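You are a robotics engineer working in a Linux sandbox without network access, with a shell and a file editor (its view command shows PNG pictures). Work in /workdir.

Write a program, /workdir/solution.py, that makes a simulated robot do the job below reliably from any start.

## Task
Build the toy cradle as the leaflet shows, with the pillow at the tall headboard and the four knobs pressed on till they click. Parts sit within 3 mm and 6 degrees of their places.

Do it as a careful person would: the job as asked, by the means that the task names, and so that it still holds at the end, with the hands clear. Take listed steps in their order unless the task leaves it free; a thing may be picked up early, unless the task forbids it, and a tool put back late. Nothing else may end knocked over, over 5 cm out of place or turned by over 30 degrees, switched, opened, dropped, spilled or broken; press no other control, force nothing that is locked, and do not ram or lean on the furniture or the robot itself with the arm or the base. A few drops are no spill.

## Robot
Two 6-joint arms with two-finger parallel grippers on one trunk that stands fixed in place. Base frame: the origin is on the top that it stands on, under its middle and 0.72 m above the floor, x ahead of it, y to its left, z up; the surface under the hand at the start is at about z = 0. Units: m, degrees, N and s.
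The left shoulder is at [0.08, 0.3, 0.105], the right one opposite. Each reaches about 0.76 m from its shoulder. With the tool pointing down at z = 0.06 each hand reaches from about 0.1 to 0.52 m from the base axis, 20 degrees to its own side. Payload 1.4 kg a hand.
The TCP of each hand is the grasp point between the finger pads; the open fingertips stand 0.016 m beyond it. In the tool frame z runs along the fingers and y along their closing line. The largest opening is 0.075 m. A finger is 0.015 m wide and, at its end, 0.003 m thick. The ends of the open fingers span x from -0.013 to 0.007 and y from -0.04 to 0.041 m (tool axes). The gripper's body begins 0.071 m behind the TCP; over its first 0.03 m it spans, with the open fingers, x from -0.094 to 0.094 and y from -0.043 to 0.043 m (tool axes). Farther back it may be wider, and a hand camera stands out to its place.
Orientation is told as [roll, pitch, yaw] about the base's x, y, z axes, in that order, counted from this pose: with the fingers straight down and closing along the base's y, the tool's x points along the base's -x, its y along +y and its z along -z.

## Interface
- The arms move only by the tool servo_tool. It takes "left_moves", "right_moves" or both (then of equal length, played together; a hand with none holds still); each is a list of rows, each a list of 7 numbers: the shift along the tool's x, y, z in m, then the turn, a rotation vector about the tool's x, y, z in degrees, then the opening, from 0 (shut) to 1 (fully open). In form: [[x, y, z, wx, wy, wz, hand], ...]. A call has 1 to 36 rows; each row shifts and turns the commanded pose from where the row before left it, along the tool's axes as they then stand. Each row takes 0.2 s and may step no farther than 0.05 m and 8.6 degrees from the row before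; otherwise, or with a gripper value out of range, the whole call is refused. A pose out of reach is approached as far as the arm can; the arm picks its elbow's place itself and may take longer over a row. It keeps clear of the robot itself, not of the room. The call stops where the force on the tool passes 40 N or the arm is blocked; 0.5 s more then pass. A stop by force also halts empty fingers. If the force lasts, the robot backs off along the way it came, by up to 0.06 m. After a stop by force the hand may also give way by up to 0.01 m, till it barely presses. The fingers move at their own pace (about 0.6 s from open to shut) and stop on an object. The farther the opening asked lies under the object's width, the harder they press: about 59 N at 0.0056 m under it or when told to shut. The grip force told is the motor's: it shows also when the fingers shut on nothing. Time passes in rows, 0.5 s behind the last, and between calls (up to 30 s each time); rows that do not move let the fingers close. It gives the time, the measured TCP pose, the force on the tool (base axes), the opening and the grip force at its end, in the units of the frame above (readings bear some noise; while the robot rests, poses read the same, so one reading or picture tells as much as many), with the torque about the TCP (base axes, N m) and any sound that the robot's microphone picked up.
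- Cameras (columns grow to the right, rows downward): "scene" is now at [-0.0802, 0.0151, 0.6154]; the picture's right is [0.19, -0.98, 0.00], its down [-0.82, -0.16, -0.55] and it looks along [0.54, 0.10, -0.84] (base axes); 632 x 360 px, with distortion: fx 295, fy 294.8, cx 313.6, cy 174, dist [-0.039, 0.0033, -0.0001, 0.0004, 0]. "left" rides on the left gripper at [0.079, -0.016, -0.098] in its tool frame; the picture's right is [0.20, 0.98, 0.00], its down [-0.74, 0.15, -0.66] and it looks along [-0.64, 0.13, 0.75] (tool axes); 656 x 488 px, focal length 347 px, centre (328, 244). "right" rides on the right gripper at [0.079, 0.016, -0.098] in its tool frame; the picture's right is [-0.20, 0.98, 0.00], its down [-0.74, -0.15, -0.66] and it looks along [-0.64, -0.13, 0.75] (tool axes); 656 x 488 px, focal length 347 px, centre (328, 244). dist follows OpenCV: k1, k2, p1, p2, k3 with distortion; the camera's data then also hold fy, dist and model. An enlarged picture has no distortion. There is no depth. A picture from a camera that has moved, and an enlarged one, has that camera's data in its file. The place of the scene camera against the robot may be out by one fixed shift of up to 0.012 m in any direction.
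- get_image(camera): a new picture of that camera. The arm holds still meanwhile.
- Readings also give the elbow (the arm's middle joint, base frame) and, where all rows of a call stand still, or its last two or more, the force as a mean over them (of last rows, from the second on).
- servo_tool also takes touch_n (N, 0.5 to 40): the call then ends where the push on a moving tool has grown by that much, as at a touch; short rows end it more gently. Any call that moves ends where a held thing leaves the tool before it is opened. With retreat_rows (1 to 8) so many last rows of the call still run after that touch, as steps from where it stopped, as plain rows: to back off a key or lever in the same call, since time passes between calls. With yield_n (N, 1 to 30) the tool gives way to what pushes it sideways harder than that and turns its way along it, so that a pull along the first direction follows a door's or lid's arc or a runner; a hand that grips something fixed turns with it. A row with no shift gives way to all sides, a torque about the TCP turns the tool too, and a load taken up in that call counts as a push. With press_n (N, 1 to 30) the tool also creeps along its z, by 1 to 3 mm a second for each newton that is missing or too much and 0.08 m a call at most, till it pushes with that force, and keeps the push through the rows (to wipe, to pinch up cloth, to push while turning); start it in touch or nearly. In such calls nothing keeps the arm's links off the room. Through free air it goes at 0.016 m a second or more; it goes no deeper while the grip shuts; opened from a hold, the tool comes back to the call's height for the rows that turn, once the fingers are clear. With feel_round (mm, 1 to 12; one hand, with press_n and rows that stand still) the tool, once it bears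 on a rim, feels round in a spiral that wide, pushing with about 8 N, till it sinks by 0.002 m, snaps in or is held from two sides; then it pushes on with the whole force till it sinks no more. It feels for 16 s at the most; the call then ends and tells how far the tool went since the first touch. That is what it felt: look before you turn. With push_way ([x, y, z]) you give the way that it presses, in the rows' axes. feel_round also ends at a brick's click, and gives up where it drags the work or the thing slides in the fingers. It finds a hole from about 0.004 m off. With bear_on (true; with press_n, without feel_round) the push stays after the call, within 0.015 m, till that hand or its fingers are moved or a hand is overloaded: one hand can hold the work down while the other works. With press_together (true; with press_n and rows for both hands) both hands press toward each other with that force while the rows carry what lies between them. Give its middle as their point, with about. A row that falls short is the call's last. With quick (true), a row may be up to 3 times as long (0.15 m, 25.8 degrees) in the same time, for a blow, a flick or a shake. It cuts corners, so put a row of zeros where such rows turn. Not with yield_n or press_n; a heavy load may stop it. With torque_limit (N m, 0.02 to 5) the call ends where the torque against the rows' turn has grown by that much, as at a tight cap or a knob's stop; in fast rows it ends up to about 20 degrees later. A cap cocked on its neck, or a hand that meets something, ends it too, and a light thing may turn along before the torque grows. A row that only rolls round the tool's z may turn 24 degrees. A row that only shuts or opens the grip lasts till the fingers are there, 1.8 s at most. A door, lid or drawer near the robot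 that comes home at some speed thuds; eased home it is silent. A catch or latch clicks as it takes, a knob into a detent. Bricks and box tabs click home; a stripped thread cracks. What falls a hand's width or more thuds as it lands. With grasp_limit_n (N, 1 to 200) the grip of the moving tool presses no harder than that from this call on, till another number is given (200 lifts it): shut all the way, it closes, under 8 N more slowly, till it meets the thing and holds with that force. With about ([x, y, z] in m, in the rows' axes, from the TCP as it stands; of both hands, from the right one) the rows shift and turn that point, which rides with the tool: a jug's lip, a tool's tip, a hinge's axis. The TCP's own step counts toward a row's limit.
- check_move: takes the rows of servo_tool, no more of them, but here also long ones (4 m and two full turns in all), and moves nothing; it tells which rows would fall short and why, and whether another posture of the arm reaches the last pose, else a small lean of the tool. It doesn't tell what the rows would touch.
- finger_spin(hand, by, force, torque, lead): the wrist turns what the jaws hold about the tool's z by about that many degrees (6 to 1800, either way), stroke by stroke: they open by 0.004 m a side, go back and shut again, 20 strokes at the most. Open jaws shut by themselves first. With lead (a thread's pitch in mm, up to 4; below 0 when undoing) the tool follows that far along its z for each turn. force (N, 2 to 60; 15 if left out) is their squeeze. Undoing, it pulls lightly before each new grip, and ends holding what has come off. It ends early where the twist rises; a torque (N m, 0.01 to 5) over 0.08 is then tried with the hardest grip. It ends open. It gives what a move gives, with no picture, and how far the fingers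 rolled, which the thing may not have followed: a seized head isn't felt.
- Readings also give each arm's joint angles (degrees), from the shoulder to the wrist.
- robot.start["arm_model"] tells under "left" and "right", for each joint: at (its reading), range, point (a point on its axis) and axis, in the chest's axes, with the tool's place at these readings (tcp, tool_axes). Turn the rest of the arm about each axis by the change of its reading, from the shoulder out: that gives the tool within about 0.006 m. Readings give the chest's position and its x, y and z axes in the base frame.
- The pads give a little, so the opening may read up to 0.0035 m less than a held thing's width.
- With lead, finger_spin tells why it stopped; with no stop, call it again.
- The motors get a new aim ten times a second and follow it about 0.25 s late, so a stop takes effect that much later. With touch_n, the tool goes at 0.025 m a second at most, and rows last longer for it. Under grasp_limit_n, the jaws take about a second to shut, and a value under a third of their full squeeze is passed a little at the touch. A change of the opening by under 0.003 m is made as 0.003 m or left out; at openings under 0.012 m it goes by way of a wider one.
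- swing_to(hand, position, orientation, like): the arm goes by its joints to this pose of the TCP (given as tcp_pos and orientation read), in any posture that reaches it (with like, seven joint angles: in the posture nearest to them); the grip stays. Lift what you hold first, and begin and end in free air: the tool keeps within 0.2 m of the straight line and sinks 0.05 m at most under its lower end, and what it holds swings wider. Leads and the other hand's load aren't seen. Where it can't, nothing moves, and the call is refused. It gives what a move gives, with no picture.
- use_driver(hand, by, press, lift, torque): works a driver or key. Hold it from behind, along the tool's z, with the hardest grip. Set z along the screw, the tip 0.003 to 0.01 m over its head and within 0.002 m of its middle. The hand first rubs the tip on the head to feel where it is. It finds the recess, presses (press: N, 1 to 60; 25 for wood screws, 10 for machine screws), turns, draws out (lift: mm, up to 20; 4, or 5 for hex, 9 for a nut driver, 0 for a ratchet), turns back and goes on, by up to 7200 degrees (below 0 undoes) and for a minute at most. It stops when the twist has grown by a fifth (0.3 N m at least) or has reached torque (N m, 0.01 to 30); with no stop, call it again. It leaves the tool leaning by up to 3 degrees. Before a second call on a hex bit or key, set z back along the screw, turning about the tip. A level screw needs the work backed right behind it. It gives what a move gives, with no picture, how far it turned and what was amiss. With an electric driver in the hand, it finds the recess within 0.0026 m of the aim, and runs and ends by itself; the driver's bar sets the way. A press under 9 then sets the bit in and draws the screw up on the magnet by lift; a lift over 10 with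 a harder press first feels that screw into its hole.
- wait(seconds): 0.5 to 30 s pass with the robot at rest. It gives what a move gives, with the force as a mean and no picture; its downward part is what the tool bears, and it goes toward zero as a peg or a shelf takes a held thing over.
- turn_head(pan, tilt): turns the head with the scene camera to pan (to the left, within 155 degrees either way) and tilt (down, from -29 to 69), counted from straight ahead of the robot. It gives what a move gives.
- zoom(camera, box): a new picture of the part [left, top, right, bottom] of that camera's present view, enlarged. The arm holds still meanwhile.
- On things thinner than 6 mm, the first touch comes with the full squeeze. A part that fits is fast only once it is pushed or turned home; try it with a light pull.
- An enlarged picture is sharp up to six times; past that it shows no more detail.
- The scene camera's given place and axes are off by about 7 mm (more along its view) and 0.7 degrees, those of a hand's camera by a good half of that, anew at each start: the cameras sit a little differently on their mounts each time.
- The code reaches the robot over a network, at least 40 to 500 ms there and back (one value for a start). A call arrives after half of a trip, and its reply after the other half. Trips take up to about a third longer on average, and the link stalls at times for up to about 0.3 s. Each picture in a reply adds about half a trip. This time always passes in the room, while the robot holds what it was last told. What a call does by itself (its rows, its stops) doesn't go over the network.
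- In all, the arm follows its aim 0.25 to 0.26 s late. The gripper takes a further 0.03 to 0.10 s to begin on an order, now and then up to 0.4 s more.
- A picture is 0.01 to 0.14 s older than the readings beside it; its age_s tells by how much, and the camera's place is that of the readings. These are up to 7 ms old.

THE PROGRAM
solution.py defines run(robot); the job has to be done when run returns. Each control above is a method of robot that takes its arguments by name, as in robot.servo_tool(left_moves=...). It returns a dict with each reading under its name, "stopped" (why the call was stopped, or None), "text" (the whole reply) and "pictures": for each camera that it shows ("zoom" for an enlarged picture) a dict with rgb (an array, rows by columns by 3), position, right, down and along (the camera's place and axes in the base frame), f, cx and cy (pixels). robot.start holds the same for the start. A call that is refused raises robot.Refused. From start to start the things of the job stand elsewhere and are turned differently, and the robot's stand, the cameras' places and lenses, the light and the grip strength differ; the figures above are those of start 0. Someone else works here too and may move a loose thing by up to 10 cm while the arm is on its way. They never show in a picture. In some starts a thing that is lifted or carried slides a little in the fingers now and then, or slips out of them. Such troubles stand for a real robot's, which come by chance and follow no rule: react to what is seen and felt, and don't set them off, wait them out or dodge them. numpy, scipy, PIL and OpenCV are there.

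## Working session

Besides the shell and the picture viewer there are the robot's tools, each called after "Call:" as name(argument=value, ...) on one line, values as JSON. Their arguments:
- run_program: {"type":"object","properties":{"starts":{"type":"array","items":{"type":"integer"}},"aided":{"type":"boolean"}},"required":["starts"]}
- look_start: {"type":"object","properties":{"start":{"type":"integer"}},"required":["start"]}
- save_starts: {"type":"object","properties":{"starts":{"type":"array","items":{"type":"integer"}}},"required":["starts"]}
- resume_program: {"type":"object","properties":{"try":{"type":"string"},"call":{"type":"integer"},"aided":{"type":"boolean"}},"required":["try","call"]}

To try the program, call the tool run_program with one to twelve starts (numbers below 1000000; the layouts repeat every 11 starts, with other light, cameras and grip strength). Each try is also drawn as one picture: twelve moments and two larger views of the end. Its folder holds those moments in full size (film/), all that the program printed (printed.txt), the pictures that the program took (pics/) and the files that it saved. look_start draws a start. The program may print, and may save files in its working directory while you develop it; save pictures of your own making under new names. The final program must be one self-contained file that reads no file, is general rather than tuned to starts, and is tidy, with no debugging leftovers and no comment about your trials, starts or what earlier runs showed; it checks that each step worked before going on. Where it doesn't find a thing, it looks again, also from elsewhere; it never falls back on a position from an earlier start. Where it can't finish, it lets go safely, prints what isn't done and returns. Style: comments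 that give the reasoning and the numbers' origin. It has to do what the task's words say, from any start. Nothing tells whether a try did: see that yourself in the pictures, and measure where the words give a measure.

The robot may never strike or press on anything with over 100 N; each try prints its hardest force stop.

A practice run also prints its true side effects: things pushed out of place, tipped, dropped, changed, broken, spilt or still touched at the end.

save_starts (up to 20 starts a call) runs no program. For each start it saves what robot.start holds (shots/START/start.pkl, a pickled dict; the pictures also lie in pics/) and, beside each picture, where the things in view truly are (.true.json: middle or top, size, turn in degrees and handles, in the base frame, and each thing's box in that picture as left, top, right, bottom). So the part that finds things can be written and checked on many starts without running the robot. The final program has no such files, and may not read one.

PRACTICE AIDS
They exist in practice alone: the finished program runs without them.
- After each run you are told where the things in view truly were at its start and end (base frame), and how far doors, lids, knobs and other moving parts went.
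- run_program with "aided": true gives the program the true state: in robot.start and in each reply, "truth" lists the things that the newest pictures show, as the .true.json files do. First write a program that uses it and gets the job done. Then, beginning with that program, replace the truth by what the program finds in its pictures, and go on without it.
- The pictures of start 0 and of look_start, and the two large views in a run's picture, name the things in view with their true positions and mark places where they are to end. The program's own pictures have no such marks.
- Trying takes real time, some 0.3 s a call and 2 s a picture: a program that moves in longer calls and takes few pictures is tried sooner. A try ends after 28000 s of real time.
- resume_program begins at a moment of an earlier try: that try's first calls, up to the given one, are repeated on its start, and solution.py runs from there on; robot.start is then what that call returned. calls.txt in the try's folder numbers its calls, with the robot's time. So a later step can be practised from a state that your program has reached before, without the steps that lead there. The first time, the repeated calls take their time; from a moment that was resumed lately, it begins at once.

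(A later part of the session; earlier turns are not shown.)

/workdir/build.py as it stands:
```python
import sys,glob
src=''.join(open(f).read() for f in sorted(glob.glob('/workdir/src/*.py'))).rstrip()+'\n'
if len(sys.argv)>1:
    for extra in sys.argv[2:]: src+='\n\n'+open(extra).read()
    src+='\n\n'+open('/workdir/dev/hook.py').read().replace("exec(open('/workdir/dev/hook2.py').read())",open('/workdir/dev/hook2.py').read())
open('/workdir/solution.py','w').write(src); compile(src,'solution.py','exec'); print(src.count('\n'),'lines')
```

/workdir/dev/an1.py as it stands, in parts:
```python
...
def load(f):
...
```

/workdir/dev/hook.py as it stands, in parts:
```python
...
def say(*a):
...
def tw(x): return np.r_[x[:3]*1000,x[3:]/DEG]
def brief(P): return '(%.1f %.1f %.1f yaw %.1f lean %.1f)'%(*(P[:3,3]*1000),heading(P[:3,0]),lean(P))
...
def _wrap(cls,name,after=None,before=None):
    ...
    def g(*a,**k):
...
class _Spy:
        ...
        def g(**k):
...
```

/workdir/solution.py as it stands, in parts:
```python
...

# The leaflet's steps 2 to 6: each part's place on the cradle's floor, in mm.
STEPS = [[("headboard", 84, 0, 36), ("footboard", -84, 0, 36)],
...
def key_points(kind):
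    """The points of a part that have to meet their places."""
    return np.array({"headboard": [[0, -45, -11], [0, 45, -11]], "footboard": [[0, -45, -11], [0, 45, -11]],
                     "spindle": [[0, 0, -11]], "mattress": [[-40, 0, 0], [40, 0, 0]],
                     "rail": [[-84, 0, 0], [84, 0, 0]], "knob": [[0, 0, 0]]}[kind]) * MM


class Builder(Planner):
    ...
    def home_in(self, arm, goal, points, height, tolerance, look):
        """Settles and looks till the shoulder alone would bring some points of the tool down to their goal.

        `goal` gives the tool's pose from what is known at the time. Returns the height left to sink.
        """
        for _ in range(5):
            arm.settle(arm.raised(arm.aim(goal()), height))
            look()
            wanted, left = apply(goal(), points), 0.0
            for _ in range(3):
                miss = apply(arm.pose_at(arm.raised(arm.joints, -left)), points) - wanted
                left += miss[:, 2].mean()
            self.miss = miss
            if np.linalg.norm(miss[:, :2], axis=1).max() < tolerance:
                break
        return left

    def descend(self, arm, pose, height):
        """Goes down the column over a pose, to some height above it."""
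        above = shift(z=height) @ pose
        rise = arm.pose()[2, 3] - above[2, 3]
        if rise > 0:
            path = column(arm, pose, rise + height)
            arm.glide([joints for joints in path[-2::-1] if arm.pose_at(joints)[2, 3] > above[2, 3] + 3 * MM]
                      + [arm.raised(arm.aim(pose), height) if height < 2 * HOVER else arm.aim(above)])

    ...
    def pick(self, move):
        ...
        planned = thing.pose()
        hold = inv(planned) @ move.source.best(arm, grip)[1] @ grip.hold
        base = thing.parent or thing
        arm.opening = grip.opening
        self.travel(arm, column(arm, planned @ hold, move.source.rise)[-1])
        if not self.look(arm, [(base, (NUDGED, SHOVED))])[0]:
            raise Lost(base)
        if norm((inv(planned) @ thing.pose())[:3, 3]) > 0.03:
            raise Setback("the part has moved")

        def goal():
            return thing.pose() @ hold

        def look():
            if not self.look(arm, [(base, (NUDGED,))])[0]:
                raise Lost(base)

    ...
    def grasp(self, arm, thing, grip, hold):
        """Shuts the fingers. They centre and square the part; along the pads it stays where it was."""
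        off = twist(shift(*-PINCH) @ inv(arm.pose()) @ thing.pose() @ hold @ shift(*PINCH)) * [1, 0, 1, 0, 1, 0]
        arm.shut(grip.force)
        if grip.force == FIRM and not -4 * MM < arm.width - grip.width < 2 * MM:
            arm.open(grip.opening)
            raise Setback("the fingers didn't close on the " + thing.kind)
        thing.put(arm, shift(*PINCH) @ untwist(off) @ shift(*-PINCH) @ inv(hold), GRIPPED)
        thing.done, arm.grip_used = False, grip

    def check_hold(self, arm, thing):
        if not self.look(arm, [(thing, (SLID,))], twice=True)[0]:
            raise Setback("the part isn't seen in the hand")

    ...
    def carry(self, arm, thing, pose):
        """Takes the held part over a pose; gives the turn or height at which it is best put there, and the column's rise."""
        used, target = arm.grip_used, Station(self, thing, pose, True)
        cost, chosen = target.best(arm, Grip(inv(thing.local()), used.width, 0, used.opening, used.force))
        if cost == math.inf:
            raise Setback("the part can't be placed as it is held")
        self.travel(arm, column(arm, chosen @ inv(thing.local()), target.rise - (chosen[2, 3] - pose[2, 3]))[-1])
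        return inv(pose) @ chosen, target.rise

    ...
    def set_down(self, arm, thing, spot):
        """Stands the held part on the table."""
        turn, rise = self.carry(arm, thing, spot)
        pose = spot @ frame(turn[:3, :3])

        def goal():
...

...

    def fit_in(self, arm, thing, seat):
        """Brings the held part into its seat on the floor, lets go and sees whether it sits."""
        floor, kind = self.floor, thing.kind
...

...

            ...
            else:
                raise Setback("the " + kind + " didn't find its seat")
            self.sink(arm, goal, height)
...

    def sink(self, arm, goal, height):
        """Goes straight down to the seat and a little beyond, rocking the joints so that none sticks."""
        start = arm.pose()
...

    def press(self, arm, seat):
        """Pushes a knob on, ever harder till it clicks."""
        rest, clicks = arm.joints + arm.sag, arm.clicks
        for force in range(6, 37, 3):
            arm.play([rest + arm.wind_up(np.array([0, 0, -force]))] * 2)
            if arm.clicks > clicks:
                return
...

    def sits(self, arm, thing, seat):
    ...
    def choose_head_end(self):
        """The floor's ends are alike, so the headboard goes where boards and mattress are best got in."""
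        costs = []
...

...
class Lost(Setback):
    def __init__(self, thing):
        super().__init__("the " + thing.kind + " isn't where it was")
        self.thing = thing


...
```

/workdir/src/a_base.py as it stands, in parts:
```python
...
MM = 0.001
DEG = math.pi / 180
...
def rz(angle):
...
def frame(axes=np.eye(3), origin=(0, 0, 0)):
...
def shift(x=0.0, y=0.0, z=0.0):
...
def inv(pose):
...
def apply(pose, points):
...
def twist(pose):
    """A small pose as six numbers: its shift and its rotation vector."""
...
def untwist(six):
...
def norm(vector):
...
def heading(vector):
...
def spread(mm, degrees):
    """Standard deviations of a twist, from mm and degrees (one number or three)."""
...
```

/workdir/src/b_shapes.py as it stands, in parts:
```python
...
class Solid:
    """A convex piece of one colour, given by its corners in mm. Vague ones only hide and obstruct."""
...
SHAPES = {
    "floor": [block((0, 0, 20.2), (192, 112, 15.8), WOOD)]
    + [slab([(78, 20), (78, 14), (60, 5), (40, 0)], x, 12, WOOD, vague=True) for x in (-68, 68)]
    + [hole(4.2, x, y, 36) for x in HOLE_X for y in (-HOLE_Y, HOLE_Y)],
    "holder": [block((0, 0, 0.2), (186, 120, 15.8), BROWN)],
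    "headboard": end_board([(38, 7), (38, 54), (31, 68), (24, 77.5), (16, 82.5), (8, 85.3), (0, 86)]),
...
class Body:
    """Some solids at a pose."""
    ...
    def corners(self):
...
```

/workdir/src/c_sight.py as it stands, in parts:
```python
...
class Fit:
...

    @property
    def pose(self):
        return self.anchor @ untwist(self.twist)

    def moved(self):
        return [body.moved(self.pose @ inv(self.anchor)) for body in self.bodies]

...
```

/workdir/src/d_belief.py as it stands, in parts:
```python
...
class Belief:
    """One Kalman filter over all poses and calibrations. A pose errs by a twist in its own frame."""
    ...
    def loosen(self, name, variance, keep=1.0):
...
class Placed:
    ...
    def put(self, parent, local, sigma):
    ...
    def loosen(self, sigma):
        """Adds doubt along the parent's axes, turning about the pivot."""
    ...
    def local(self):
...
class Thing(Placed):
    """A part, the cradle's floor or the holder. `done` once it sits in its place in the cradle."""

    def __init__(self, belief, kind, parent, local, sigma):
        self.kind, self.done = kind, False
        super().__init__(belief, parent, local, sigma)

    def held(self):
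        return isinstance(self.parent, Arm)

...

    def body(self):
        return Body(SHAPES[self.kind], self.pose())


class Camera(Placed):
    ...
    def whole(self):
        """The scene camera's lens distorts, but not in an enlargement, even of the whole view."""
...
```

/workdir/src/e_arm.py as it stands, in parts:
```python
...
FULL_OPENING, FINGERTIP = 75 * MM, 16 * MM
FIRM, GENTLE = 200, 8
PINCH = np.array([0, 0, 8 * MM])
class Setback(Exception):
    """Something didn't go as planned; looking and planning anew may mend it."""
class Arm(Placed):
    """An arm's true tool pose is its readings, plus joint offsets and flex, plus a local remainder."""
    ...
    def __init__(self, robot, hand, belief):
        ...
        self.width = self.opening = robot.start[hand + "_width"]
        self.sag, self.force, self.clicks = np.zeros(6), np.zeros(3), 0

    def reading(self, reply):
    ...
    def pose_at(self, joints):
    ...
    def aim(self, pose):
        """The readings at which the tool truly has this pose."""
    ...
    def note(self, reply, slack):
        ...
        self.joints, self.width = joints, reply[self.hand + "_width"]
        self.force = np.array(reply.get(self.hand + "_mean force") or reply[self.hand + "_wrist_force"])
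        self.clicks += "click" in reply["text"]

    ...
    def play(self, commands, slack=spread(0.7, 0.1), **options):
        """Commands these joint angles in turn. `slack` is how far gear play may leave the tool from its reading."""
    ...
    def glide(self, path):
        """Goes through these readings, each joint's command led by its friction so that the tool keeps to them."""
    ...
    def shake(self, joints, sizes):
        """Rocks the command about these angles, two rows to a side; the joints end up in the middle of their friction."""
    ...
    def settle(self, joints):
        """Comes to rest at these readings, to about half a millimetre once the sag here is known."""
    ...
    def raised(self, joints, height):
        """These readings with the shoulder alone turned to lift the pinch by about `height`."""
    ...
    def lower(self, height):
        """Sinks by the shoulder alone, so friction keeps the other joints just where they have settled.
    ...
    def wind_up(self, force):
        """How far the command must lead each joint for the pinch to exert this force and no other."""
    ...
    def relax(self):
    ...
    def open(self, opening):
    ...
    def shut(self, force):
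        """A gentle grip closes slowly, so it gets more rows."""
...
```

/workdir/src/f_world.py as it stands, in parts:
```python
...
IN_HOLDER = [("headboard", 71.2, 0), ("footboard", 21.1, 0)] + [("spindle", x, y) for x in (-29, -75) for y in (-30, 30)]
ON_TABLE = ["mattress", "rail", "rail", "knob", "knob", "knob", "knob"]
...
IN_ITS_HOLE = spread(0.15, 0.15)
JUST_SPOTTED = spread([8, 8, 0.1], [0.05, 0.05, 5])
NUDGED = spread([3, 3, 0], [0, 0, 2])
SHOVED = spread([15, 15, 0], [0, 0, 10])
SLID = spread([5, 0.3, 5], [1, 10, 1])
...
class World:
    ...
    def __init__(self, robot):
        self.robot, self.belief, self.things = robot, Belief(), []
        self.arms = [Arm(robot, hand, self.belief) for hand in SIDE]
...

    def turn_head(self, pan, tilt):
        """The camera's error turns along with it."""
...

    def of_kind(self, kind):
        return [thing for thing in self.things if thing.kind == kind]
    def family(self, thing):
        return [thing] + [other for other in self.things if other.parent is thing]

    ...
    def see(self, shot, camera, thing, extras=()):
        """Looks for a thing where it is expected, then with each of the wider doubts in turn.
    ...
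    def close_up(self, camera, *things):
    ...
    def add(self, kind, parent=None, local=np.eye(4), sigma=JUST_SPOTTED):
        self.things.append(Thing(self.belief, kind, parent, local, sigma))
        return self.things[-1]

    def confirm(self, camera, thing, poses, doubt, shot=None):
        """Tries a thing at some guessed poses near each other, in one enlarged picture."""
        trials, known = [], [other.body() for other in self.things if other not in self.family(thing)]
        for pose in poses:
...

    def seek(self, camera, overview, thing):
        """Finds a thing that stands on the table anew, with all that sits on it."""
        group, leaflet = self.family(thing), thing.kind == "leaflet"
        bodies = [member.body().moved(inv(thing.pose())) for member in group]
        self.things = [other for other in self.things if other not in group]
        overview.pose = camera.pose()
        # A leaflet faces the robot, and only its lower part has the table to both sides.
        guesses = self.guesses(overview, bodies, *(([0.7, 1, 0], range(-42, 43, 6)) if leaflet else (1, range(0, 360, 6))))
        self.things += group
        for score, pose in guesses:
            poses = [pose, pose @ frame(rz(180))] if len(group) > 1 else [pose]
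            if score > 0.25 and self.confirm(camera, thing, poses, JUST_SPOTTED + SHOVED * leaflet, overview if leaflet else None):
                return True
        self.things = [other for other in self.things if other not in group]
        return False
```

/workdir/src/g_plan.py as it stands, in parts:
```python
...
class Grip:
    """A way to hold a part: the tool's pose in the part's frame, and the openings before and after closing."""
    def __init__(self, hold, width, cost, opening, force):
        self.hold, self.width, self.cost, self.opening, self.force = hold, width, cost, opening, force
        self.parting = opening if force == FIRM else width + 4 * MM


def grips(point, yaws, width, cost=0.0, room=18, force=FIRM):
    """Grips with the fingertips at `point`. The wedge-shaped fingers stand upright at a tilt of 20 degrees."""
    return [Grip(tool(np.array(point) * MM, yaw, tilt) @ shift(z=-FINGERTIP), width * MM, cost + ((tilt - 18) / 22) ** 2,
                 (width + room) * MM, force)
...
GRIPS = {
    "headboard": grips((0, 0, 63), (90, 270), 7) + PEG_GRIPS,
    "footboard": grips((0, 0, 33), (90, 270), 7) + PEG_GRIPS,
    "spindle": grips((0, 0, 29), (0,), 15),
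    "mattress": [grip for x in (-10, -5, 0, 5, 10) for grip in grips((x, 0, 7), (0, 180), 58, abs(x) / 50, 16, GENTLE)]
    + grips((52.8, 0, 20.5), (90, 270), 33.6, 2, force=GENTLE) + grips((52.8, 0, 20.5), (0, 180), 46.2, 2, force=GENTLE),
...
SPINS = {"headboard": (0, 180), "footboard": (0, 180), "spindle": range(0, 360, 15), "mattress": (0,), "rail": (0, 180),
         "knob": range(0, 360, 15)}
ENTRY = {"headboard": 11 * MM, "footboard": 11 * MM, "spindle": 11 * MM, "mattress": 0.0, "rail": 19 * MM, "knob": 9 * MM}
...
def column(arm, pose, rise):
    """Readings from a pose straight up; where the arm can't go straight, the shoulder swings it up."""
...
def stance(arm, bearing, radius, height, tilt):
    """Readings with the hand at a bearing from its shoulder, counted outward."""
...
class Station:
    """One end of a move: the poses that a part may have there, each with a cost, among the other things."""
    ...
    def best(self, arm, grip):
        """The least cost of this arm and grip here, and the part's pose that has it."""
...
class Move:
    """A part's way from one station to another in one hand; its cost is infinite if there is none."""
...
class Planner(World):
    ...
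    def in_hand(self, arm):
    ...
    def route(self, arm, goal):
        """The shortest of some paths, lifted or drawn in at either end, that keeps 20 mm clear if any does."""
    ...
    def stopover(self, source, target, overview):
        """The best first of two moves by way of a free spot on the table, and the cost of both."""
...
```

```bash
cd /workdir && cp -r src tmp/src_v1 && python3 - <<'E'
import re
def sub(f,a,b,n=1):
    s=open(f).read(); assert s.count(a)>=1,(f,a); open(f,'w').write(s.replace(a,b) if n==0 else s.replace(a,b,n))
# belief
sub('src/d_belief.py','''    """A part, the cradle's floor or the holder. `done` once it sits in its place in the cradle."""

    def __init__(self, belief, kind, parent, local, sigma):
        self.kind, self.done = kind, False
        super().__init__(belief, parent, local, sigma)

    def held(self):''','''    """A part, the cradle's floor, the holder or a leaflet. `seat` is the place in the cradle that it has taken."""

    def __init__(self, belief, kind, parent, local, sigma):
        self.kind, self.solids, self.found, self.seat, self.grip = kind, SHAPES[kind], parent is not None, None, None
        super().__init__(belief, parent, local, sigma)

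    def known(self):
        return self.found and (not isinstance(self.parent, Thing) or self.parent.found)

    def held(self):''')
sub('src/d_belief.py','return Body(SHAPES[self.kind], self.pose())','return Body(self.solids, self.pose())')
sub('src/e_arm.py','''self.clicks += "click" in reply["text"]''','''self.clicks += "snap" in reply["text"] or "click" in reply["text"]''')
# world
f='src/f_world.py'
sub(f,'self.robot, self.belief, self.things = robot, Belief(), []','self.robot, self.belief, self.sought = robot, Belief(), []')
sub(f,'''    def of_kind(self, kind):''','''    @property
    def things(self):
        return [thing for thing in self.sought if thing.known()]

    def of_kind(self, kind):''')
sub(f,'return [thing] + [other for other in self.things if other.parent is thing]','return [thing] + [other for other in self.sought if other.parent is thing and other.found]')
sub(f,'''        self.things.append(Thing(self.belief, kind, parent, local, sigma))
        return self.things[-1]''','''        self.sought.append(Thing(self.belief, kind, parent, local, sigma))
        return self.sought[-1]''')
sub(f,'trials, known = [], [other.body() for other in self.things if other not in self.family(thing)]','trials, known = [], [other.body() for other in self.things]')
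s=open(f).read(); i=s.index('    def seek(')
open(f,'w').write(s[:i]+'''    def seek(self, camera, overview, thing):
        """Finds a thing that stands on the table anew, with all that sits on it."""
        group, leaflet = self.family(thing), thing.kind == "leaflet"
        bodies = [member.body().moved(inv(thing.pose())) for member in group]
        overview.pose = camera.pose()
        # A leaflet faces the robot, and only its lower part has the table to both sides.
        guesses = self.guesses(overview, bodies, *(([0.7, 1, 0], range(-42, 43, 6)) if leaflet else (1, range(0, 360, 6))))
        for score, pose in guesses:
            poses = [pose, pose @ frame(rz(180))] if len(group) > 1 else [pose]
            if score > 0.25 and self.confirm(camera, thing, poses, JUST_SPOTTED + SHOVED * leaflet, overview if leaflet else None):
                thing.found = True
                break
        return thing.found
''')
E
cat > src/h_job.py <<'E'
# ---------------------------------------------------------------- the job

class Seat:
    def __init__(self, kind, x, y, z):
        self.kind, self.pose = kind, shift(x * MM, y * MM, z * MM)


# The leaflet's steps 2 to 6: each part's place on the cradle's floor, in mm.
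STEPS = [[Seat("headboard", 84, 0, 36)], [Seat("footboard", -84, 0, 36)],
         [Seat("spindle", x, y, 36) for x in (-28, 28) for y in (-45, 45)],
         [Seat("mattress", 0, 0, 36)],
         [Seat("rail", 0, y, 102) for y in (-45, 45)],
         [Seat("knob", x, y, 112) for x in (-84, 84) for y in (-45, 45)]]
# Doubts about a part just gripped (tool axes), just let go in its seat, just let fall, and sitting askew.
GRIPPED = spread([0.7, 0.15, 0.7], [0.3, 1, 0.5])
LET_GO = spread([0.6, 0.6, 2.5], [1.5, 1.5, 0.5])
LET_FALL = spread([4, 3, 0.1], [0.1, 0.1, 3])
ASKEW = spread([5, 5, 6], [8, 8, 5])
HOVER = 7 * MM


def key_points(kind):
    """The points of a part that have to meet their places."""
    return np.array({"headboard": [[0, -45, -11], [0, 45, -11]], "footboard": [[0, -45, -11], [0, 45, -11]],
                     "spindle": [[0, 0, -11]], "mattress": [[-40, 0, 0], [40, 0, 0]],
                     "rail": [[-84, 0, 0], [84, 0, 0]], "knob": [[0, 0, 0]]}[kind]) * MM


def lose(thing):
    """Gives up what was known of a thing's place, so that it is sought anew."""
    thing.found, thing.seat, thing.solids = False, None, SHAPES[thing.kind]
    thing.put(None, thing.pose(), JUST_SPOTTED)
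    return Setback("the " + thing.kind + " isn't where it was")


class Builder(Planner):
    def __init__(self, robot):
        super().__init__(robot)
        self.floor = self.add("floor")
        self.add("leaflet")
        self.add("leaflet")
        holder = self.add("holder")
        for kind, x, y in IN_HOLDER:
            self.add(kind, holder, shift(x * MM, y * MM, 16 * MM), IN_ITS_HOLE)
        for kind in ON_TABLE:
            self.add(kind)

    # ---- getting about and looking

    def travel(self, arm, goal):
        arm.glide(self.route(arm, goal))

    def park(self, *arms):
        """Out to the side, where an arm neither hides the table nor is in the other's way."""
        for arm in arms:
            goal = stance(arm, 100, 0.38, 0.2, 20)
            if np.abs(goal - arm.joints).max() > 10:
                self.travel(arm, goal)

    def other(self, arm):
        return self.arms[arm is self.arms[0]]

    def look(self, cameras, things):
        """Updates (thing, wider doubts) pairs from some cameras; tells for each whether any camera saw it."""
        shots = [camera.whole() if camera.parent else self.close_up(camera, *[thing for thing, _ in things])
                 for camera in cameras]
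        seen = [[self.see(shot, camera, thing, doubts) for thing, doubts in things] for shot, camera in zip(shots, cameras)]
        return [any(views) for views in zip(*seen)]

    def find(self, things):
        """Looks for these things from the head, then from each hand at several bearings."""
        for arm, bearing in [(None, 0)] + [(arm, bearing) for bearing in (65, 15, -40) for arm in self.arms[::-1]]:
            self.park(*[other for other in self.arms if other is not arm])
            if arm:
                self.travel(arm, stance(arm, bearing, 0.19, 0.16, 0))
            camera = arm.camera if arm else self.scene
            overview = camera.whole()
            things = [thing for thing in things if not self.seek(camera, overview, thing) and thing.kind != "leaflet"]
            if not things:
                break

    def survey(self):
        self.turn_head(0, 55)
        for arm in self.arms:
            # The fingers in its own picture tell how the camera sits on the hand.
            self.see(arm.camera.whole(), arm.camera, arm)
            arm.glide(column(arm, arm.pose(), 0.05)[1:] + [stance(arm, 0, 0.28, 0.24, 25)])
        self.find([thing for thing in self.sought if not thing.found])

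    # ---- fine positioning

    def home_in(self, arm, goal, points, height, tolerance, look):
        """Settles and looks till the shoulder alone would bring some points of the tool down to their goal.

        `goal` gives the tool's pose from what is known at the time. Returns the height left to sink.
        """
        for _ in range(5):
            arm.settle(arm.raised(arm.aim(goal()), height))
            look()
            wanted, left = apply(goal(), points), 0.0
            for _ in range(3):
                miss = apply(arm.pose_at(arm.raised(arm.joints, -left)), points) - wanted
                left += miss[:, 2].mean()
            if np.linalg.norm(miss[:, :2], axis=1).max() < tolerance:
                break
        return left

    def descend(self, arm, pose, height):
        """Goes down the column over a pose, to some height above it."""
        above = shift(z=height) @ pose
        rise = arm.pose()[2, 3] - above[2, 3]
        if rise > 0:
            path = column(arm, pose, rise + height)
            arm.glide([joints for joints in path[-2::-1] if arm.pose_at(joints)[2, 3] > above[2, 3] + 3 * MM]
                      + [arm.raised(arm.aim(pose), height) if height < 2 * HOVER else arm.aim(above)])

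    def ascend(self, arm):
        """Goes straight up to where the hand came down from."""
        rise = arm.ceiling - arm.pose()[2, 3]
        if rise > 3 * MM:
            arm.glide(column(arm, arm.pose(), rise)[1:])
        arm.ceiling = 0.0

    def approach(self, arm, pose, rise):
        self.park(self.other(arm))
        self.travel(arm, column(arm, pose, rise)[-1])
        arm.ceiling = pose[2, 3] + rise

    # ---- taking a part

    def pick(self, move):
        arm, grip, thing = move.arm, move.grip, move.source.thing
        planned = thing.pose()
        hold = inv(planned) @ move.source.best(arm, grip)[1] @ grip.hold
        base = thing.parent or thing

        def goal():
            return thing.pose() @ hold

        def look():
            if not self.look([arm.camera], [(base, (NUDGED, SHOVED))])[0]:
                raise lose(base)
            moved = twist(inv(planned) @ thing.pose())
            if norm(moved[:3]) > 0.012 or norm(moved[3:]) > 8 * DEG and len(SPINS[thing.kind]) < 3:
                raise Setback("the " + thing.kind + " has moved")

        arm.opening = grip.opening
        self.approach(arm, planned @ hold, move.source.rise)
        look()
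        tips = np.array([[0, side * grip.opening / 4, FINGERTIP] for side in (-1, 1)])
        clear = thing.body().corners()[:, 2].max() + 8 * MM - apply(goal(), tips)[:, 2].min()
        self.descend(arm, goal(), clear)
        arm.settle(arm.joints)
        look()
        self.descend(arm, goal(), HOVER)
        arm.lower(self.home_in(arm, goal, tips, HOVER, 0.9 * MM, look))
        base.loosen(NUDGED * (base is not thing))
        self.grasp(arm, thing, grip, hold)
        self.ascend(arm)
        self.check_hold(arm, thing)

    def grasp(self, arm, thing, grip, hold):
        """Shuts the fingers. They centre and square the part; along the pads it stays where it was."""
        off = twist(shift(*-PINCH) @ inv(arm.pose()) @ thing.pose() @ hold @ shift(*PINCH)) * [1, 0, 1, 0, 1, 0]
        arm.shut(grip.force)
        if not grip.holds(arm.width):
            arm.open(grip.opening)
            thing.loosen(NUDGED)
            raise Setback("the fingers didn't close on the " + thing.kind)
        thing.put(arm, shift(*PINCH) @ untwist(off) @ shift(*-PINCH) @ inv(hold), GRIPPED)
        thing.grip, thing.seat = grip, None
        if grip.force == GENTLE:
            # Foam narrows all along its length.
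            scale = 1 - np.abs(hold[:3, 1]) * (1 - arm.width / grip.width)
            thing.solids = [Solid(solid.corners * scale / MM, solid.colour) for solid in thing.solids]

    def check_hold(self, arm, thing):
        if not thing.grip.holds(arm.width):
            raise lose(thing)
        if not self.look([arm.camera, self.scene], [(thing, (SLID, 2.5 * SLID))])[0]:
            raise Setback("the " + thing.kind + " isn't seen in the hand")

    # ---- putting a part down

    def carry(self, arm, thing, pose):
        """Takes the held part over a pose; gives the turn or height at which it is best put there."""
        used, target = thing.grip, Station(self, thing, pose, True)
        cost, chosen = target.best(arm, Grip(inv(thing.local()), used.width, 0, used.opening, used.force))
        if cost == math.inf:
            raise Setback("the " + thing.kind + " can't be placed as it is held")
        self.approach(arm, chosen @ inv(thing.local()), target.rise - (chosen[2, 3] - pose[2, 3]))
        return inv(pose) @ chosen

    def release(self, arm, thing, parent, local, doubt):
        arm.open(thing.grip.parting)
        thing.solids = SHAPES[thing.kind]
        thing.put(parent, local, doubt)
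        self.ascend(arm)

    def set_down(self, arm, thing, spot):
        """Stands the held part on the table."""
        pose = spot @ frame(self.carry(arm, thing, spot)[:3, :3])

        def goal():
            return pose @ inv(thing.local())

        self.descend(arm, goal(), 2 * HOVER)
        points = apply(thing.local(), key_points(thing.kind))
        arm.lower(self.home_in(arm, goal, points, 1.5 * HOVER, 2 * MM, lambda: self.check_hold(arm, thing)) + MM)
        self.release(arm, thing, None, pose, NUDGED)
        if not self.look([arm.camera, self.scene], [(thing, (SHOVED,))])[0]:
            raise lose(thing)

    def fit_in(self, arm, thing, seat):
        """Brings the held part into its seat on the floor, lets go and sees whether it sits."""
        floor, kind = self.floor, thing.kind
        turn = self.carry(arm, thing, floor.pose() @ seat.pose)
        place, planned = seat.pose @ turn, floor.pose()

        def goal(height=ENTRY[kind]):
            return floor.pose() @ shift(z=height) @ place @ inv(thing.local())

        def height():
            return (inv(floor.pose() @ place) @ thing.pose())[2, 3]

        def look():
            if not thing.grip.holds(arm.width):
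                raise lose(thing)
            floor_seen, part_seen = self.look([arm.camera, self.scene], [(floor, (NUDGED, SHOVED)), (thing, (SLID, 2.5 * SLID))])
            if not floor_seen:
                raise lose(floor)
            if norm((inv(planned) @ floor.pose())[:3, 3]) > 0.012:
                raise Setback("the cradle has moved")

        look()
        points = apply(thing.local(), key_points(kind))
        if kind == "mattress":
            arm.settle(arm.joints)
            look()
            self.descend(arm, goal(), HOVER)
            arm.lower(self.home_in(arm, goal, points, HOVER, 0.8 * MM, look))
            self.release(arm, thing, floor, seat.pose, LET_FALL)
        else:
            self.descend(arm, goal(), 1.5 * HOVER)
            for _ in range(4):
                clicks = arm.clicks
                arm.lower(self.home_in(arm, goal, points, HOVER, 0.5 * MM, look) + 5 * MM)
                if height() < ENTRY[kind] - 3 * MM:
                    break
                arm.glide([arm.raised(arm.joints, 1.5 * HOVER)])
                floor.loosen(NUDGED)
            else:
                raise Setback("the " + kind + " didn't find its seat")
            self.sink(arm, goal, height)
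            if kind == "knob":
                self.press(arm, seat, clicks)
            arm.relax()
            self.release(arm, thing, floor, seat.pose @ frame(turn[:3, :3]), LET_GO)
        floor.loosen(NUDGED)
        self.check_seat(arm, thing, seat)

    def sink(self, arm, goal, height):
        """Goes straight down to the seat and a little beyond, rocking the joints so that none sticks."""
        for left in np.linspace(height(), -1.5 * MM, 2 + int(height() / (3 * MM)))[1:]:
            arm.shake(arm.aim(goal(left)), [0.9, 0.9])

    def press(self, arm, seat, clicks):
        """Pushes a knob on, ever harder till it clicks.

        The knobs stand beyond the rockers' flat soles, so a plumb push would rock the cradle. This one
        slants toward the soles, and steers against whatever sideways drift is left.
        """
        rest, start = arm.joints + arm.sag, apply(arm.pose(), PINCH)
        way, steering = self.floor.pose()[:3, :3] @ -np.r_[0.14 * np.sign(seat.pose[:2, 3]), 1], np.zeros(3)
        for force in range(6, 46, 2):
            if arm.clicks > clicks:
                break
            arm.play([rest + arm.wind_up(force * way + steering)] * 2)
            steering += 0.2 / MM * (start - apply(arm.pose(), PINCH)) * [1, 1, 0]
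        arm.play([rest] * 2)
        if arm.clicks == clicks:
            raise Setback("the knob didn't click")

    def misfit(self, thing, seat):
        """How far a part lies from its seat, as a share of the 3 mm and 6 degrees allowed."""
        offs = [twist(inv(seat.pose @ frame(rz(spin))) @ thing.local()) for spin in SPINS[thing.kind]]
        turns = [1, 1, len(offs) < 3]
        return min(max(norm(off[:3]) / (3 * MM), norm(off[3:] * turns) / (6 * DEG)) for off in offs)

    def check_seat(self, arm, thing, seat):
        """A doubtful part gets a second look with the arm out of the way, as the low-contrast mattress always does."""
        pair = [(self.floor, (NUDGED, SHOVED)), (thing, (ASKEW,))]
        seen = self.look([arm.camera, self.scene], pair)[1]
        if not seen or thing.kind == "mattress" or self.misfit(thing, seat) > 0.6:
            self.park(arm)
            seen = self.look([self.scene], pair)[1] or seen
        if not seen:
            raise lose(thing)
        if self.misfit(thing, seat) > 0.75:
            raise Setback("the " + thing.kind + " doesn't sit right")
        thing.seat = seat
        if thing.kind != "mattress":
            spin = heading((inv(seat.pose) @ thing.local())[:3, 0])
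            thing.put(self.floor, seat.pose @ frame(rz(180 * round(spin / 180))), IN_ITS_HOLE)

    # ---- the whole

    def open_seats(self):
        """The free seats in the leaflet's order; within a step the farthest first, so that none is reached over."""
        taken = [thing.seat for thing in self.sought]
        return [seat for step in STEPS
                for seat in sorted(step, key=lambda seat: -norm((self.floor.pose() @ seat.pose)[:2, 3])) if seat not in taken]

    def moves(self, seat):
        return [Move(Station(self, thing, thing.pose(), False), Station(self, thing, self.floor.pose() @ seat.pose, True))
                for thing in self.of_kind(seat.kind) if not thing.seat]

    def choose_head_end(self):
        """The floor's ends are alike, so the headboard goes where boards and mattress are best got in."""
        costs = []
        for _ in range(2):
            self.floor.put(None, self.floor.pose() @ frame(rz(180)), NUDGED)
            costs.append(sum(min([limit] + [move.cost for move in self.moves(STEPS[step][0])])
                             for step, limit in ((0, 50), (1, 50), (3, 8))))
        if costs[0] < costs[1]:
            self.floor.put(None, self.floor.pose() @ frame(rz(180)), NUDGED)

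    def advance(self, seat):
        """Brings one part to this seat, or to a spot from which it can better be got there."""
        needed = [thing for thing in self.sought if not thing.found and thing.kind in ("floor", "holder", seat.kind)]
        if needed:
            self.find(needed)
        if not self.floor.found:
            raise Setback("the cradle's floor isn't to be seen")
        held = [thing for thing in self.things if thing.held()]
        if held:
            return self.fit_in(held[0].parent, held[0], seat)
        moves = self.moves(seat)
        if not moves:
            raise Setback("no " + seat.kind + " is to be seen")
        move, first = min(moves, key=lambda move: move.cost), None
        if move.cost > 5 and seat.kind in ON_TABLE:
            self.park(*self.arms)
            cost, first = self.stopover(move.source, move.target, self.scene.whole())
            first = first if cost + 2 < move.cost else None
        move = first or move
        if move.cost == math.inf:
            raise Setback("there is no way to bring the " + seat.kind)
        self.pick(move)
        if first:
            self.set_down(move.arm, move.source.thing, move.target.pose)
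        else:
            self.fit_in(move.arm, move.source.thing, seat)

    def back_off(self):
        """After a setback: lifts the hands clear, and notes what they no longer hold."""
        for arm in self.arms:
            arm.relax()
            thing = self.in_hand(arm)
            if thing and not thing.grip.holds(arm.width):
                lose(thing)
            self.ascend(arm)

    def build(self):
        self.survey()
        self.choose_head_end()
        self.finish()

    def finish(self):
        setbacks = 0
        while self.open_seats() and setbacks < 3:
            try:
                self.advance(self.open_seats()[0])
            except Setback:
                setbacks += 1
                self.back_off()
        self.park(*self.arms)


def run(robot):
    Builder(robot).build()
E
python3 - <<'E'
def sub(f,a,b,n=1):
    s=open(f).read(); assert s.count(a)>=1,(f,a); open(f,'w').write(s.replace(a,b) if n==0 else s.replace(a,b,n))
sub('/workdir/src/g_plan.py','''        self.parting = opening if force == FIRM else width + 4 * MM
''','''        self.parting = opening if force == FIRM else width + 4 * MM

    def holds(self, width):
        """Whether an opening means that the part is between the fingers; pads give 3.5 mm, foam by a third."""
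        return (self.width - 4.5 * MM if self.force == FIRM else 0.3 * self.width) < width < self.width + 2 * MM
''')
sub('/workdir/src/e_arm.py','''        self.sag, self.force, self.clicks = np.zeros(6), np.zeros(3), 0
''','''        self.sag, self.clicks, self.ceiling = np.zeros(6), 0, 0.0
''')
sub('/workdir/src/e_arm.py','''        self.force = np.array(reply.get(self.hand + "_mean force") or reply[self.hand + "_wrist_force"])
''','')
E
cat > dev/hook2.py <<'E'
def _tr(w,kind,P):
    T=[t for t in (w.robot.truth or []) if t['name'].endswith(kind)]
    if not T: return ''
    t=min(T,key=lambda t:norm(np.array(t['centre'][:2])-P[:2,3])); return 'TRUE %s yaw %s tilt %s'%(t['centre'],t['yaw'],t.get('tilt'))
def _g(g): h=g.hold; return 'tilt %.0f at %s'%(math.acos(np.clip(-h[2,2],-1,1))/DEG*(1 if h[2,0]<0 else -1),apply(h,[0,0,FINGERTIP])*1000)
def _note(r,a,reply,s): a.force=np.array(reply.get(a.hand+"_mean force") or reply[a.hand+"_wrist_force"])
_wrap(Arm,'note',_note)
_wrap(Builder,'pick',before=lambda w,m: say('PICK',m.source.thing.kind,m.arm.hand,'cost %.1f'%m.cost,_g(m.grip),brief(m.source.thing.pose())))
_wrap(Builder,'grasp',lambda r,w,a,t,g,h: say('  grasp w %.1f'%(a.width*1000),'off',tw(twist(t.local()@h))))
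def _hi(r,w,a,goal,points,*k):
    miss=apply(a.pose_at(a.raised(a.joints,-r)),points)-apply(goal(),points); t=w.in_hand(a)
    say('  home_in left %.1f miss'%(r*1000),(miss[:,:2]*1000).ravel(),'n',_S[0],*(['hold',tw(twist(shift(*-PINCH)@t.local()@inv(_H[0])@shift(*PINCH)))] if t else []))
_S=[0]; _H=[np.eye(4)]
_wrap(Builder,'grasp',lambda r,w,a,t,g,h: _H.__setitem__(0,t.local()))
_wrap(Builder,'home_in',_hi,lambda *a:_S.__setitem__(0,0))
_wrap(Arm,'settle',lambda r,a,j: (_S.__setitem__(0,_S[0]+1),say('    settle err',a.joints-j)))
_Z=[0]
_wrap(Arm,'lower',lambda r,a,h: say('  lower %.1f went %.1f F'%(h*1000,(_Z[0]-a.pose()[2,3])*1000),a.force),lambda a,h:_Z.__setitem__(0,a.pose()[2,3]))
_wrap(Builder,'sink',lambda r,w,a,g,h: say('  sink h %.1f'%(h()*1000),'off',tw(twist(inv(g(0))@a.pose())),'F',a.force))
_wrap(Builder,'fit_in',before=lambda w,a,t,s: say('FIT',t.kind,s.pose[:3,3]*1000))
_wrap(Builder,'set_down',before=lambda w,a,t,s: say('SETDOWN',t.kind,brief(s)))
_wrap(Builder,'misfit',lambda r,w,t,s: say('  misfit %.2f'%r,t.kind,tw(twist(inv(s.pose)@t.local()))))
_wrap(Builder,'check_seat',lambda r,w,a,t,s: say('SITS',t.kind,'floor',brief(w.floor.pose()),_tr(w,'floor',w.floor.pose()),'|',_tr(w,t.kind,t.pose())))
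_wrap(Arm,'wind_up',lambda r,a,f: say('    press',f,'pinch',apply(a.pose(),PINCH)*1000,'F',a.force))
_wrap(Planner,'stopover',lambda r,*a: say('stopover',r[0]))
_wrap(Builder,'back_off')
import json as _json
_SEATS=sum(STEPS,[])
class _P(_p.Pickler):
    def persistent_id(s,o):
        if isinstance(o,_Spy): return 'robot'
        if isinstance(o,Seat): return 'seat %d'%_SEATS.index(o)
        if isinstance(o,list) and len(o) and isinstance(o[0],Solid):
            for k,v in SHAPES.items():
                if v is o: return 'shape '+k
        if isinstance(o,type) and globals().get(o.__name__) is o and o.__module__==Arm.__module__: return o.__name__
        if isinstance(o,dict) and 'rgb' in o: return 'lens '+_json.dumps({k:v for k,v in o.items() if k in('f','cx','cy','dist')},default=list)
def _save(w,*a):
    _os.makedirs('state',exist_ok=True); _P(open('state/%d.pkl'%_CALL[0],'wb')).dump(w)
def _load(f,robot):
    class U(_p.Unpickler):
        def persistent_load(s,i):
            a,_,b=i.partition(' ')
            return robot if a=='robot' else _json.loads(b) if a=='lens' else _SEATS[int(b)] if a=='seat' else SHAPES[b] if a=='shape' else globals()[i]
    return U(open(f,'rb')).load()
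_wrap(Builder,'advance',before=_save)
_run0=run
def run(robot):
    if _os.path.exists('/workdir/dev/resume.txt'):
        r,c=open('/workdir/dev/resume.txt').read().split(); _CALL[0]=int(c)
        w=_load('/workdir/runs/%s/state/%s.pkl'%(r,c),robot); globals().get('RESUME',Builder.finish)(w)
    else: _run0(robot)
E
cat > lg <<'E'
#!/bin/bash
# lg RUN: log without the single fits and settles
grep -v '  #[0-9]* \|settle err\|see -> None\|^ *[0-9]* guess' /workdir/runs/$1*/log.txt | cut -c1-${W:-190}
E
python3 build.py dev
```

```text
1738 lines
```

Call:
run_program(starts=[0], aided=true)

```text
start 0: the program ran to its end; ended at 583 s after 318 calls; force stops 0; side effects: none; picture: runs/017_start0/film.png
truly, at the start (base frame, m): cradle floor middle [0.342, 0.091, 0.018], turned -1.0 degrees; headboard middle [0.299, 0.378, 0.054], turned -103.0 degrees; footboard middle [0.288, 0.33, 0.053], turned -103.0 degrees; spindle middle [0.248, 0.287, 0.048], turned -103.0 degrees; spindle middle [0.306, 0.274, 0.048], turned -103.0 degrees; spindle middle [0.238, 0.243, 0.048], turned -103.0 degrees; spindle middle [0.296, 0.229, 0.048], turned -103.0 degrees; cradle mattress middle [0.378, -0.371, 0.013], turned -5.0 degrees; cradle rail middle [0.163, 0.007, 0.005], turned 52.0 degrees; cradle rail middle [0.197, -0.204, 0.005], turned 67.0 degrees; cradle knob middle [0.367, -0.189, 0.012], turned 168.0 degrees; cradle knob middle [0.314, -0.223, 0.012], turned -59.0 degrees; cradle knob middle [0.427, -0.188, 0.012], turned 143.0 degrees; cradle knob middle [0.322, -0.271, 0.012], turned -168.0 degrees; peg holder middle [0.283, 0.309, 0.008], turned -103.0 degrees; soother middle [0.438, 0.44, 0.015], turned -90.0 degrees
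truly, at the end (base frame, m): cradle floor middle [0.342, 0.091, 0.018], turned -1.0 degrees; headboard middle [0.258, 0.093, 0.074], turned 179.0 degrees; footboard middle [0.426, 0.089, 0.073], turned 179.0 degrees; spindle middle [0.313, 0.047, 0.068], turned -152.0 degrees; spindle middle [0.368, 0.046, 0.068], turned -166.0 degrees; spindle middle [0.315, 0.137, 0.068], turned -121.0 degrees; spindle middle [0.371, 0.135, 0.068], turned -122.0 degrees; cradle mattress middle [0.337, 0.091, 0.049], turned -2.0 degrees; cradle rail middle [0.163, 0.007, 0.005], turned 52.0 degrees; cradle rail middle [0.197, -0.204, 0.005], turned 67.0 degrees; cradle knob middle [0.367, -0.189, 0.012], turned 168.0 degrees; cradle knob middle [0.314, -0.223, 0.012], turned -59.0 degrees; cradle knob middle [0.427, -0.188, 0.012], turned 143.0 degrees; cradle knob middle [0.322, -0.271, 0.012], turned -168.0 degrees; right doll leg middle [0.27, 0.505, 0.016], turned -90.0 degrees; left doll leg middle [0.346, 0.505, 0.016], turned -90.0 degrees
```

```bash
cd /workdir; ./lg 017 | tail -62; grep '#[0-9]* .*mattress' runs/017_start0/log.txt | cut -c1-150
```

```text
 120   grasp w 12.5 off [-0.82 -0.   -1.16 -0.   -0.38  0.  ]
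 123 FIT spindle [-28. -45.  36.]
 136   home_in left 5.7 miss [-0.44  0.23] n 3 hold [ 0.41  0.08 -0.33 -0.16 -0.23 -0.39]
 139   lower 10.7 went 10.9 F [-1.6  0.3 -0.1]
 141   sink h 0.1 off [-0.2   0.34 -0.    0.04  0.06  0.01] F [ 0.9 -0.5  0.8]
 146   misfit 0.14 spindle [  -0.24    0.16   -0.3    -0.03    0.43 -120.01]
 146   misfit 0.14 spindle [  -0.24    0.16   -0.3    -0.03    0.43 -120.01]
 146 SITS spindle floor (347.8 94.7 -0.0 yaw 179.6 lean 0.0) TRUE [0.342, 0.091, 0.018] yaw -1.0 tilt 0 | TRUE [0.371, 0.135, 0.068] yaw -122.0 tilt 0
 146 PICK spindle left cost 0.2 tilt 20 at [ 0.  0. 29.] (308.9 278.4 16.0 yaw 78.4 lean 0.0)
 154   home_in left 7.5 miss [-0.2  -0.23 -0.21 -0.23] n 1
 156   lower 7.5 went 8.2 F [-0.7  0.2  0.1]
 157   grasp w 12.5 off [-0.73 -0.   -0.62 -0.   -0.32 -0.  ]
 160 FIT spindle [-28.  45.  36.]
 176   home_in left 9.4 miss [-0.12 -0.48] n 4 hold [-0.06  0.09  0.38 -0.    0.08 -0.01]
 180   lower 14.4 went 13.8 F [ 0.2 -0.5  0.7]
 183   sink h 0.1 off [ 0.06 -0.35 -0.11  0.02 -0.14 -0.1 ] F [0.  0.6 0.4]
 188   misfit 0.13 spindle [   0.4    -0.      0.      0.31    0.46 -164.99]
 188   misfit 0.13 spindle [   0.4    -0.      0.      0.31    0.46 -164.99]
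 188 SITS spindle floor (347.8 94.6 -0.0 yaw 179.6 lean 0.0) TRUE [0.342, 0.091, 0.018] yaw -1.0 tilt 0 | TRUE [0.368, 0.046, 0.068] yaw -166.0 tilt 0
 188 PICK spindle left cost 0.1 tilt 10 at [ 0.  0. 29.] (241.2 245.2 16.0 yaw 78.6 lean 0.0)
 196   home_in left 6.7 miss [-0.3   0.09 -0.32  0.09] n 1
 199   lower 6.7 went 7.1 F [-0.2  0.9 -1.3]
 200   grasp w 12.5 off [-0.82  0.   -0.43  0.   -0.23  0.  ]
 203 FIT spindle [ 28. -45.  36.]
 213   home_in left 7.4 miss [ 0.09 -0.16] n 2 hold [ 0.49  0.01 -0.14  0.05 -0.05 -0.03]
 217   lower 12.4 went 12.1 F [-0.4  0.8  0.8]
 220   sink h 0.4 off [ 0.06  0.1  -0.44  0.05 -0.01 -0.1 ] F [ 1.5 -0.8  1.7]
 225   misfit 0.21 spindle [  -0.42    0.22    0.41   -0.38    0.64 -120.  ]
 225   misfit 0.21 spindle [  -0.42    0.22    0.41   -0.38    0.64 -120.  ]
 225 SITS spindle floor (347.5 94.8 -0.0 yaw 179.7 lean 0.0) TRUE [0.342, 0.091, 0.018] yaw -1.0 tilt 0 | TRUE [0.315, 0.137, 0.068] yaw -121.0 tilt 0
 225 PICK spindle left cost 0.1 tilt 10 at [ 0.  0. 29.] (250.5 290.3 16.0 yaw 78.7 lean 0.0)
 235   home_in left 8.1 miss [-0.38  0.05 -0.4   0.05] n 2
 238   lower 8.1 went 10.0 F [-1.4  0.8  0. ]
 239   grasp w 12.5 off [-1.13 -0.   -1.86 -0.   -0.8   0.  ]
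 242 FIT spindle [28. 45. 36.]
 258   home_in left 6.3 miss [-0.17 -0.26] n 4 hold [-0.08  0.07  0.18  0.04 -0.05 -0.21]
 261   lower 11.3 went 12.1 F [-0.6  1.5 -0.4]
 263   sink h 0.3 off [ 0.05  0.19 -0.26 -0.01 -0.11 -0.13] F [ 0.3 -1.   0.9]
 268   misfit 0.11 spindle [   0.11    0.26   -0.16    0.25   -0.03 -150.  ]
 268   misfit 0.11 spindle [   0.11    0.26   -0.16    0.25   -0.03 -150.  ]
 268 SITS spindle floor (347.4 94.8 -0.0 yaw 179.6 lean 0.0) TRUE [0.342, 0.091, 0.018] yaw -1.0 tilt 0 | TRUE [0.313, 0.047, 0.068] yaw -152.0 tilt 0
 268 PICK mattress right cost 3.7 tilt 30 at [-10.   0.   7.] (392.8 -368.3 -0.0 yaw 175.8 lean 0.0)
 277   home_in left 6.5 miss [0.26 0.58 0.27 0.58] n 1
 281   lower 6.5 went 6.2 F [-0.2 -0.1  0.4]
 282   grasp w 41.3 off [ 0.28 -0.    0.26 -0.    0.06  0.  ]
 285 FIT mattress [ 0.  0. 36.]
 288       see -> False mattress
 295       see -> False mattress
 295       see -> False mattress
 298       see -> False mattress
 298       see -> False mattress
 301       see -> False mattress
 301       see -> False mattress
 301   home_in left 5.3 miss [-0.23  0.1  -0.22  0.18] n 3 hold [-0.43 -0.12 -1.25  0.6  -0.18 -0.11]
 303   lower 5.3 went 4.8 F [-2.5 -3.6 -1.9]
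 310   misfit 1.27 mattress [ 3.3  -1.5  -1.2  -0.8  -0.56  0.77]
 310 !! check_seat Setback the mattress doesn't sit right 
 313 stopover inf
 313 !! advance Setback there is no way to bring the mattress 
 316 stopover inf
 316 !! advance Setback there is no way to bring the mattress 
 318 END clock 582.8 cpu 48
  12       #8 scene sees mattress n=246 sup 0.97 fill 0.95 sur 2.7 [-3.53  2.15 -2.24 -0.17 -0.03  1.08]
 271       #188 right sees mattress n=144 sup 1.00 fill 0.98 sur 1.5 [12.45  4.25 -3.73  0.72 -1.68 -1.66]
 274       #189 right sees mattress n=278 sup 0.93 fill 0.93 sur 1.7 [ 1.65  1.04 -0.19 -0.18  0.54 -0.05]
 277       #190 right sees mattress n=315 sup 0.85 fill 0.92 sur 0.7 [ 0.07  0.29 -0.03  0.08  0.08 -0.08]
 285       #191 right sees mattress n=293 sup 0.85 fill 0.87 sur 2.8 [ 0.37  0.3   1.57  0.38  0.02 -0.27]
 285       #192 scene sees mattress n=123 sup 0.92 fill 0.90 sur 2.4 [-0.45  0.53 -2.02  0.57 -0.2  -0.03]
 288       #194 right sees mattress n=229 sup 0.80 fill 0.89 sur 1.2 [0.06 0.02 0.11 0.08 0.11 0.02]
 288       #195 right sees mattress n=233 sup 0.75 fill 0.88 sur 0.6 +5 [-0.96  0.05  1.8  -0.09  2.54 -0.1 ]
 288       #196 right sees mattress n=231 sup 0.75 fill 0.88 sur 0.2 +12 [-0.97  0.08  1.8  -0.08  2.54 -0.13]
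 288       #198 scene sees mattress n=20 sup 0.85 fill 0.56 sur 1.3 [ 0.06 -0.34  0.03  0.15  0.02 -0.06]
 291       #200 right sees mattress n=246 sup 0.83 fill 0.89 sur 0.6 [ 0.05  0.03  0.01  0.07 -0.01 -0.01]
 291       #202 scene sees mattress n=18 sup 0.61 fill 0.55 sur 1.8 [ 0.02 -0.42  0.06  0.15 -0.   -0.06]
 295       #206 right sees mattress n=54 sup 0.00 fill 0.02 sur 0.1 [-0.   -0.   -0.01 -0.   -0.    0.  ]
 295       #207 right sees mattress n=64 sup 0.31 fill 0.19 sur 1.5 +5 [ 5.38 -0.25  3.18 -0.21 -7.59 -0.68]
 295       #208 right sees mattress n=90 sup 0.29 fill 0.80 sur 1.3 +12 [  5.04   0.27   6.18  -0.   -10.05  -2.36]
 295       #210 scene sees mattress n=27 sup 0.07 fill 0.15 sur 0.1 [-0.01  0.    0.   -0.   -0.    0.01]
 295       #211 scene sees mattress n=20 sup 0.30 fill 0.20 sur 1.6 +5 [  1.58  -0.17   5.41  -0.3  -11.7   -0.39]
 295       #212 scene sees mattress n=24 sup 0.50 fill 0.30 sur 1.3 +12 [-1.85 -0.49 14.06 -1.01 -2.17  0.14]
 298       #214 right sees mattress n=38 sup 0.00 fill 0.00 sur 0.1 [-0. -0. -0. -0. -0.  0.]
 298       #215 right sees mattress n=20 sup 0.70 fill 0.00 sur 0.8 +5 [ 0.66 -0.16 -0.75 -0.25 -5.5   0.21]
 298       #216 right sees mattress n=86 sup 0.09 fill 0.00 sur 2.0 +12 [-11.67  -0.15   7.98  -1.38  42.05  -0.66]
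 298       #218 scene sees mattress n=26 sup 0.08 fill 0.20 sur 0.1 [-0.02  0.    0.   -0.   -0.    0.  ]
 298       #219 scene sees mattress n=23 sup 0.30 fill 0.25 sur 1.6 +5 [  1.77  -0.17   5.52  -0.28 -12.    -0.41]
 298       #220 scene sees mattress n=14 sup 0.50 fill 0.30 sur 2.9 +12 [ -3.08  -2.43   2.63  -6.13 -10.98  -1.94]
 301       #224 right sees mattress n=41 sup 0.00 fill 0.00 sur 0.1 [-0.   -0.   -0.01 -0.   -0.    0.  ]
 301       #225 right sees mattress n=27 sup 0.52 fill 0.00 sur 0.7 +5 [ 1.23 -0.16 -0.57 -0.21 -5.54  0.01]
 301       #226 right sees mattress n=76 sup 0.16 fill 0.05 sur 2.0 +12 [16.02  1.46 13.17  2.13 -8.68  0.95]
 301       #228 scene sees mattress n=26 sup 0.04 fill 0.20 sur 0.3 [-0.01 -0.04  0.01  0.01 -0.   -0.  ]
 301       #229 scene sees mattress n=23 sup 0.30 fill 0.22 sur 1.6 +5 [  1.49  -0.13   5.85  -0.22 -11.98  -0.31]
 301       #230 scene sees mattress n=21 sup 0.24 fill 0.23 sur 0.7 +12 [  1.23  -0.2    5.88  -0.51 -11.89  -0.41]
 307       #232 right sees mattress n=117 sup 1.00 fill 0.96 sur 1.2 [ 4.08  0.1  -0.09 -0.02 -0.03 -0.1 ]
 307       #234 scene sees mattress n=48 sup 0.56 fill 0.82 sur 3.1 [ 0.12 -0.6   0.03 -0.01  0.01  0.18]
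 307       #235 scene sees mattress n=49 sup 0.78 fill 0.87 sur 0.4 +5 [-0.23 -1.63  0.05 -1.5  -0.98  0.88]
 310       #237 scene sees mattress n=28 sup 0.96 fill 0.88 sur 1.0 [-1.95 -0.34 -3.1   0.59  0.56  0.01]
```

```bash
cd /workdir && python3 mont.py tmp/a.png 3 0.65 runs/017_start0/fits/{191,192,200,206,224,228,232,234,237}.jpg
```

```text
(no output)
```

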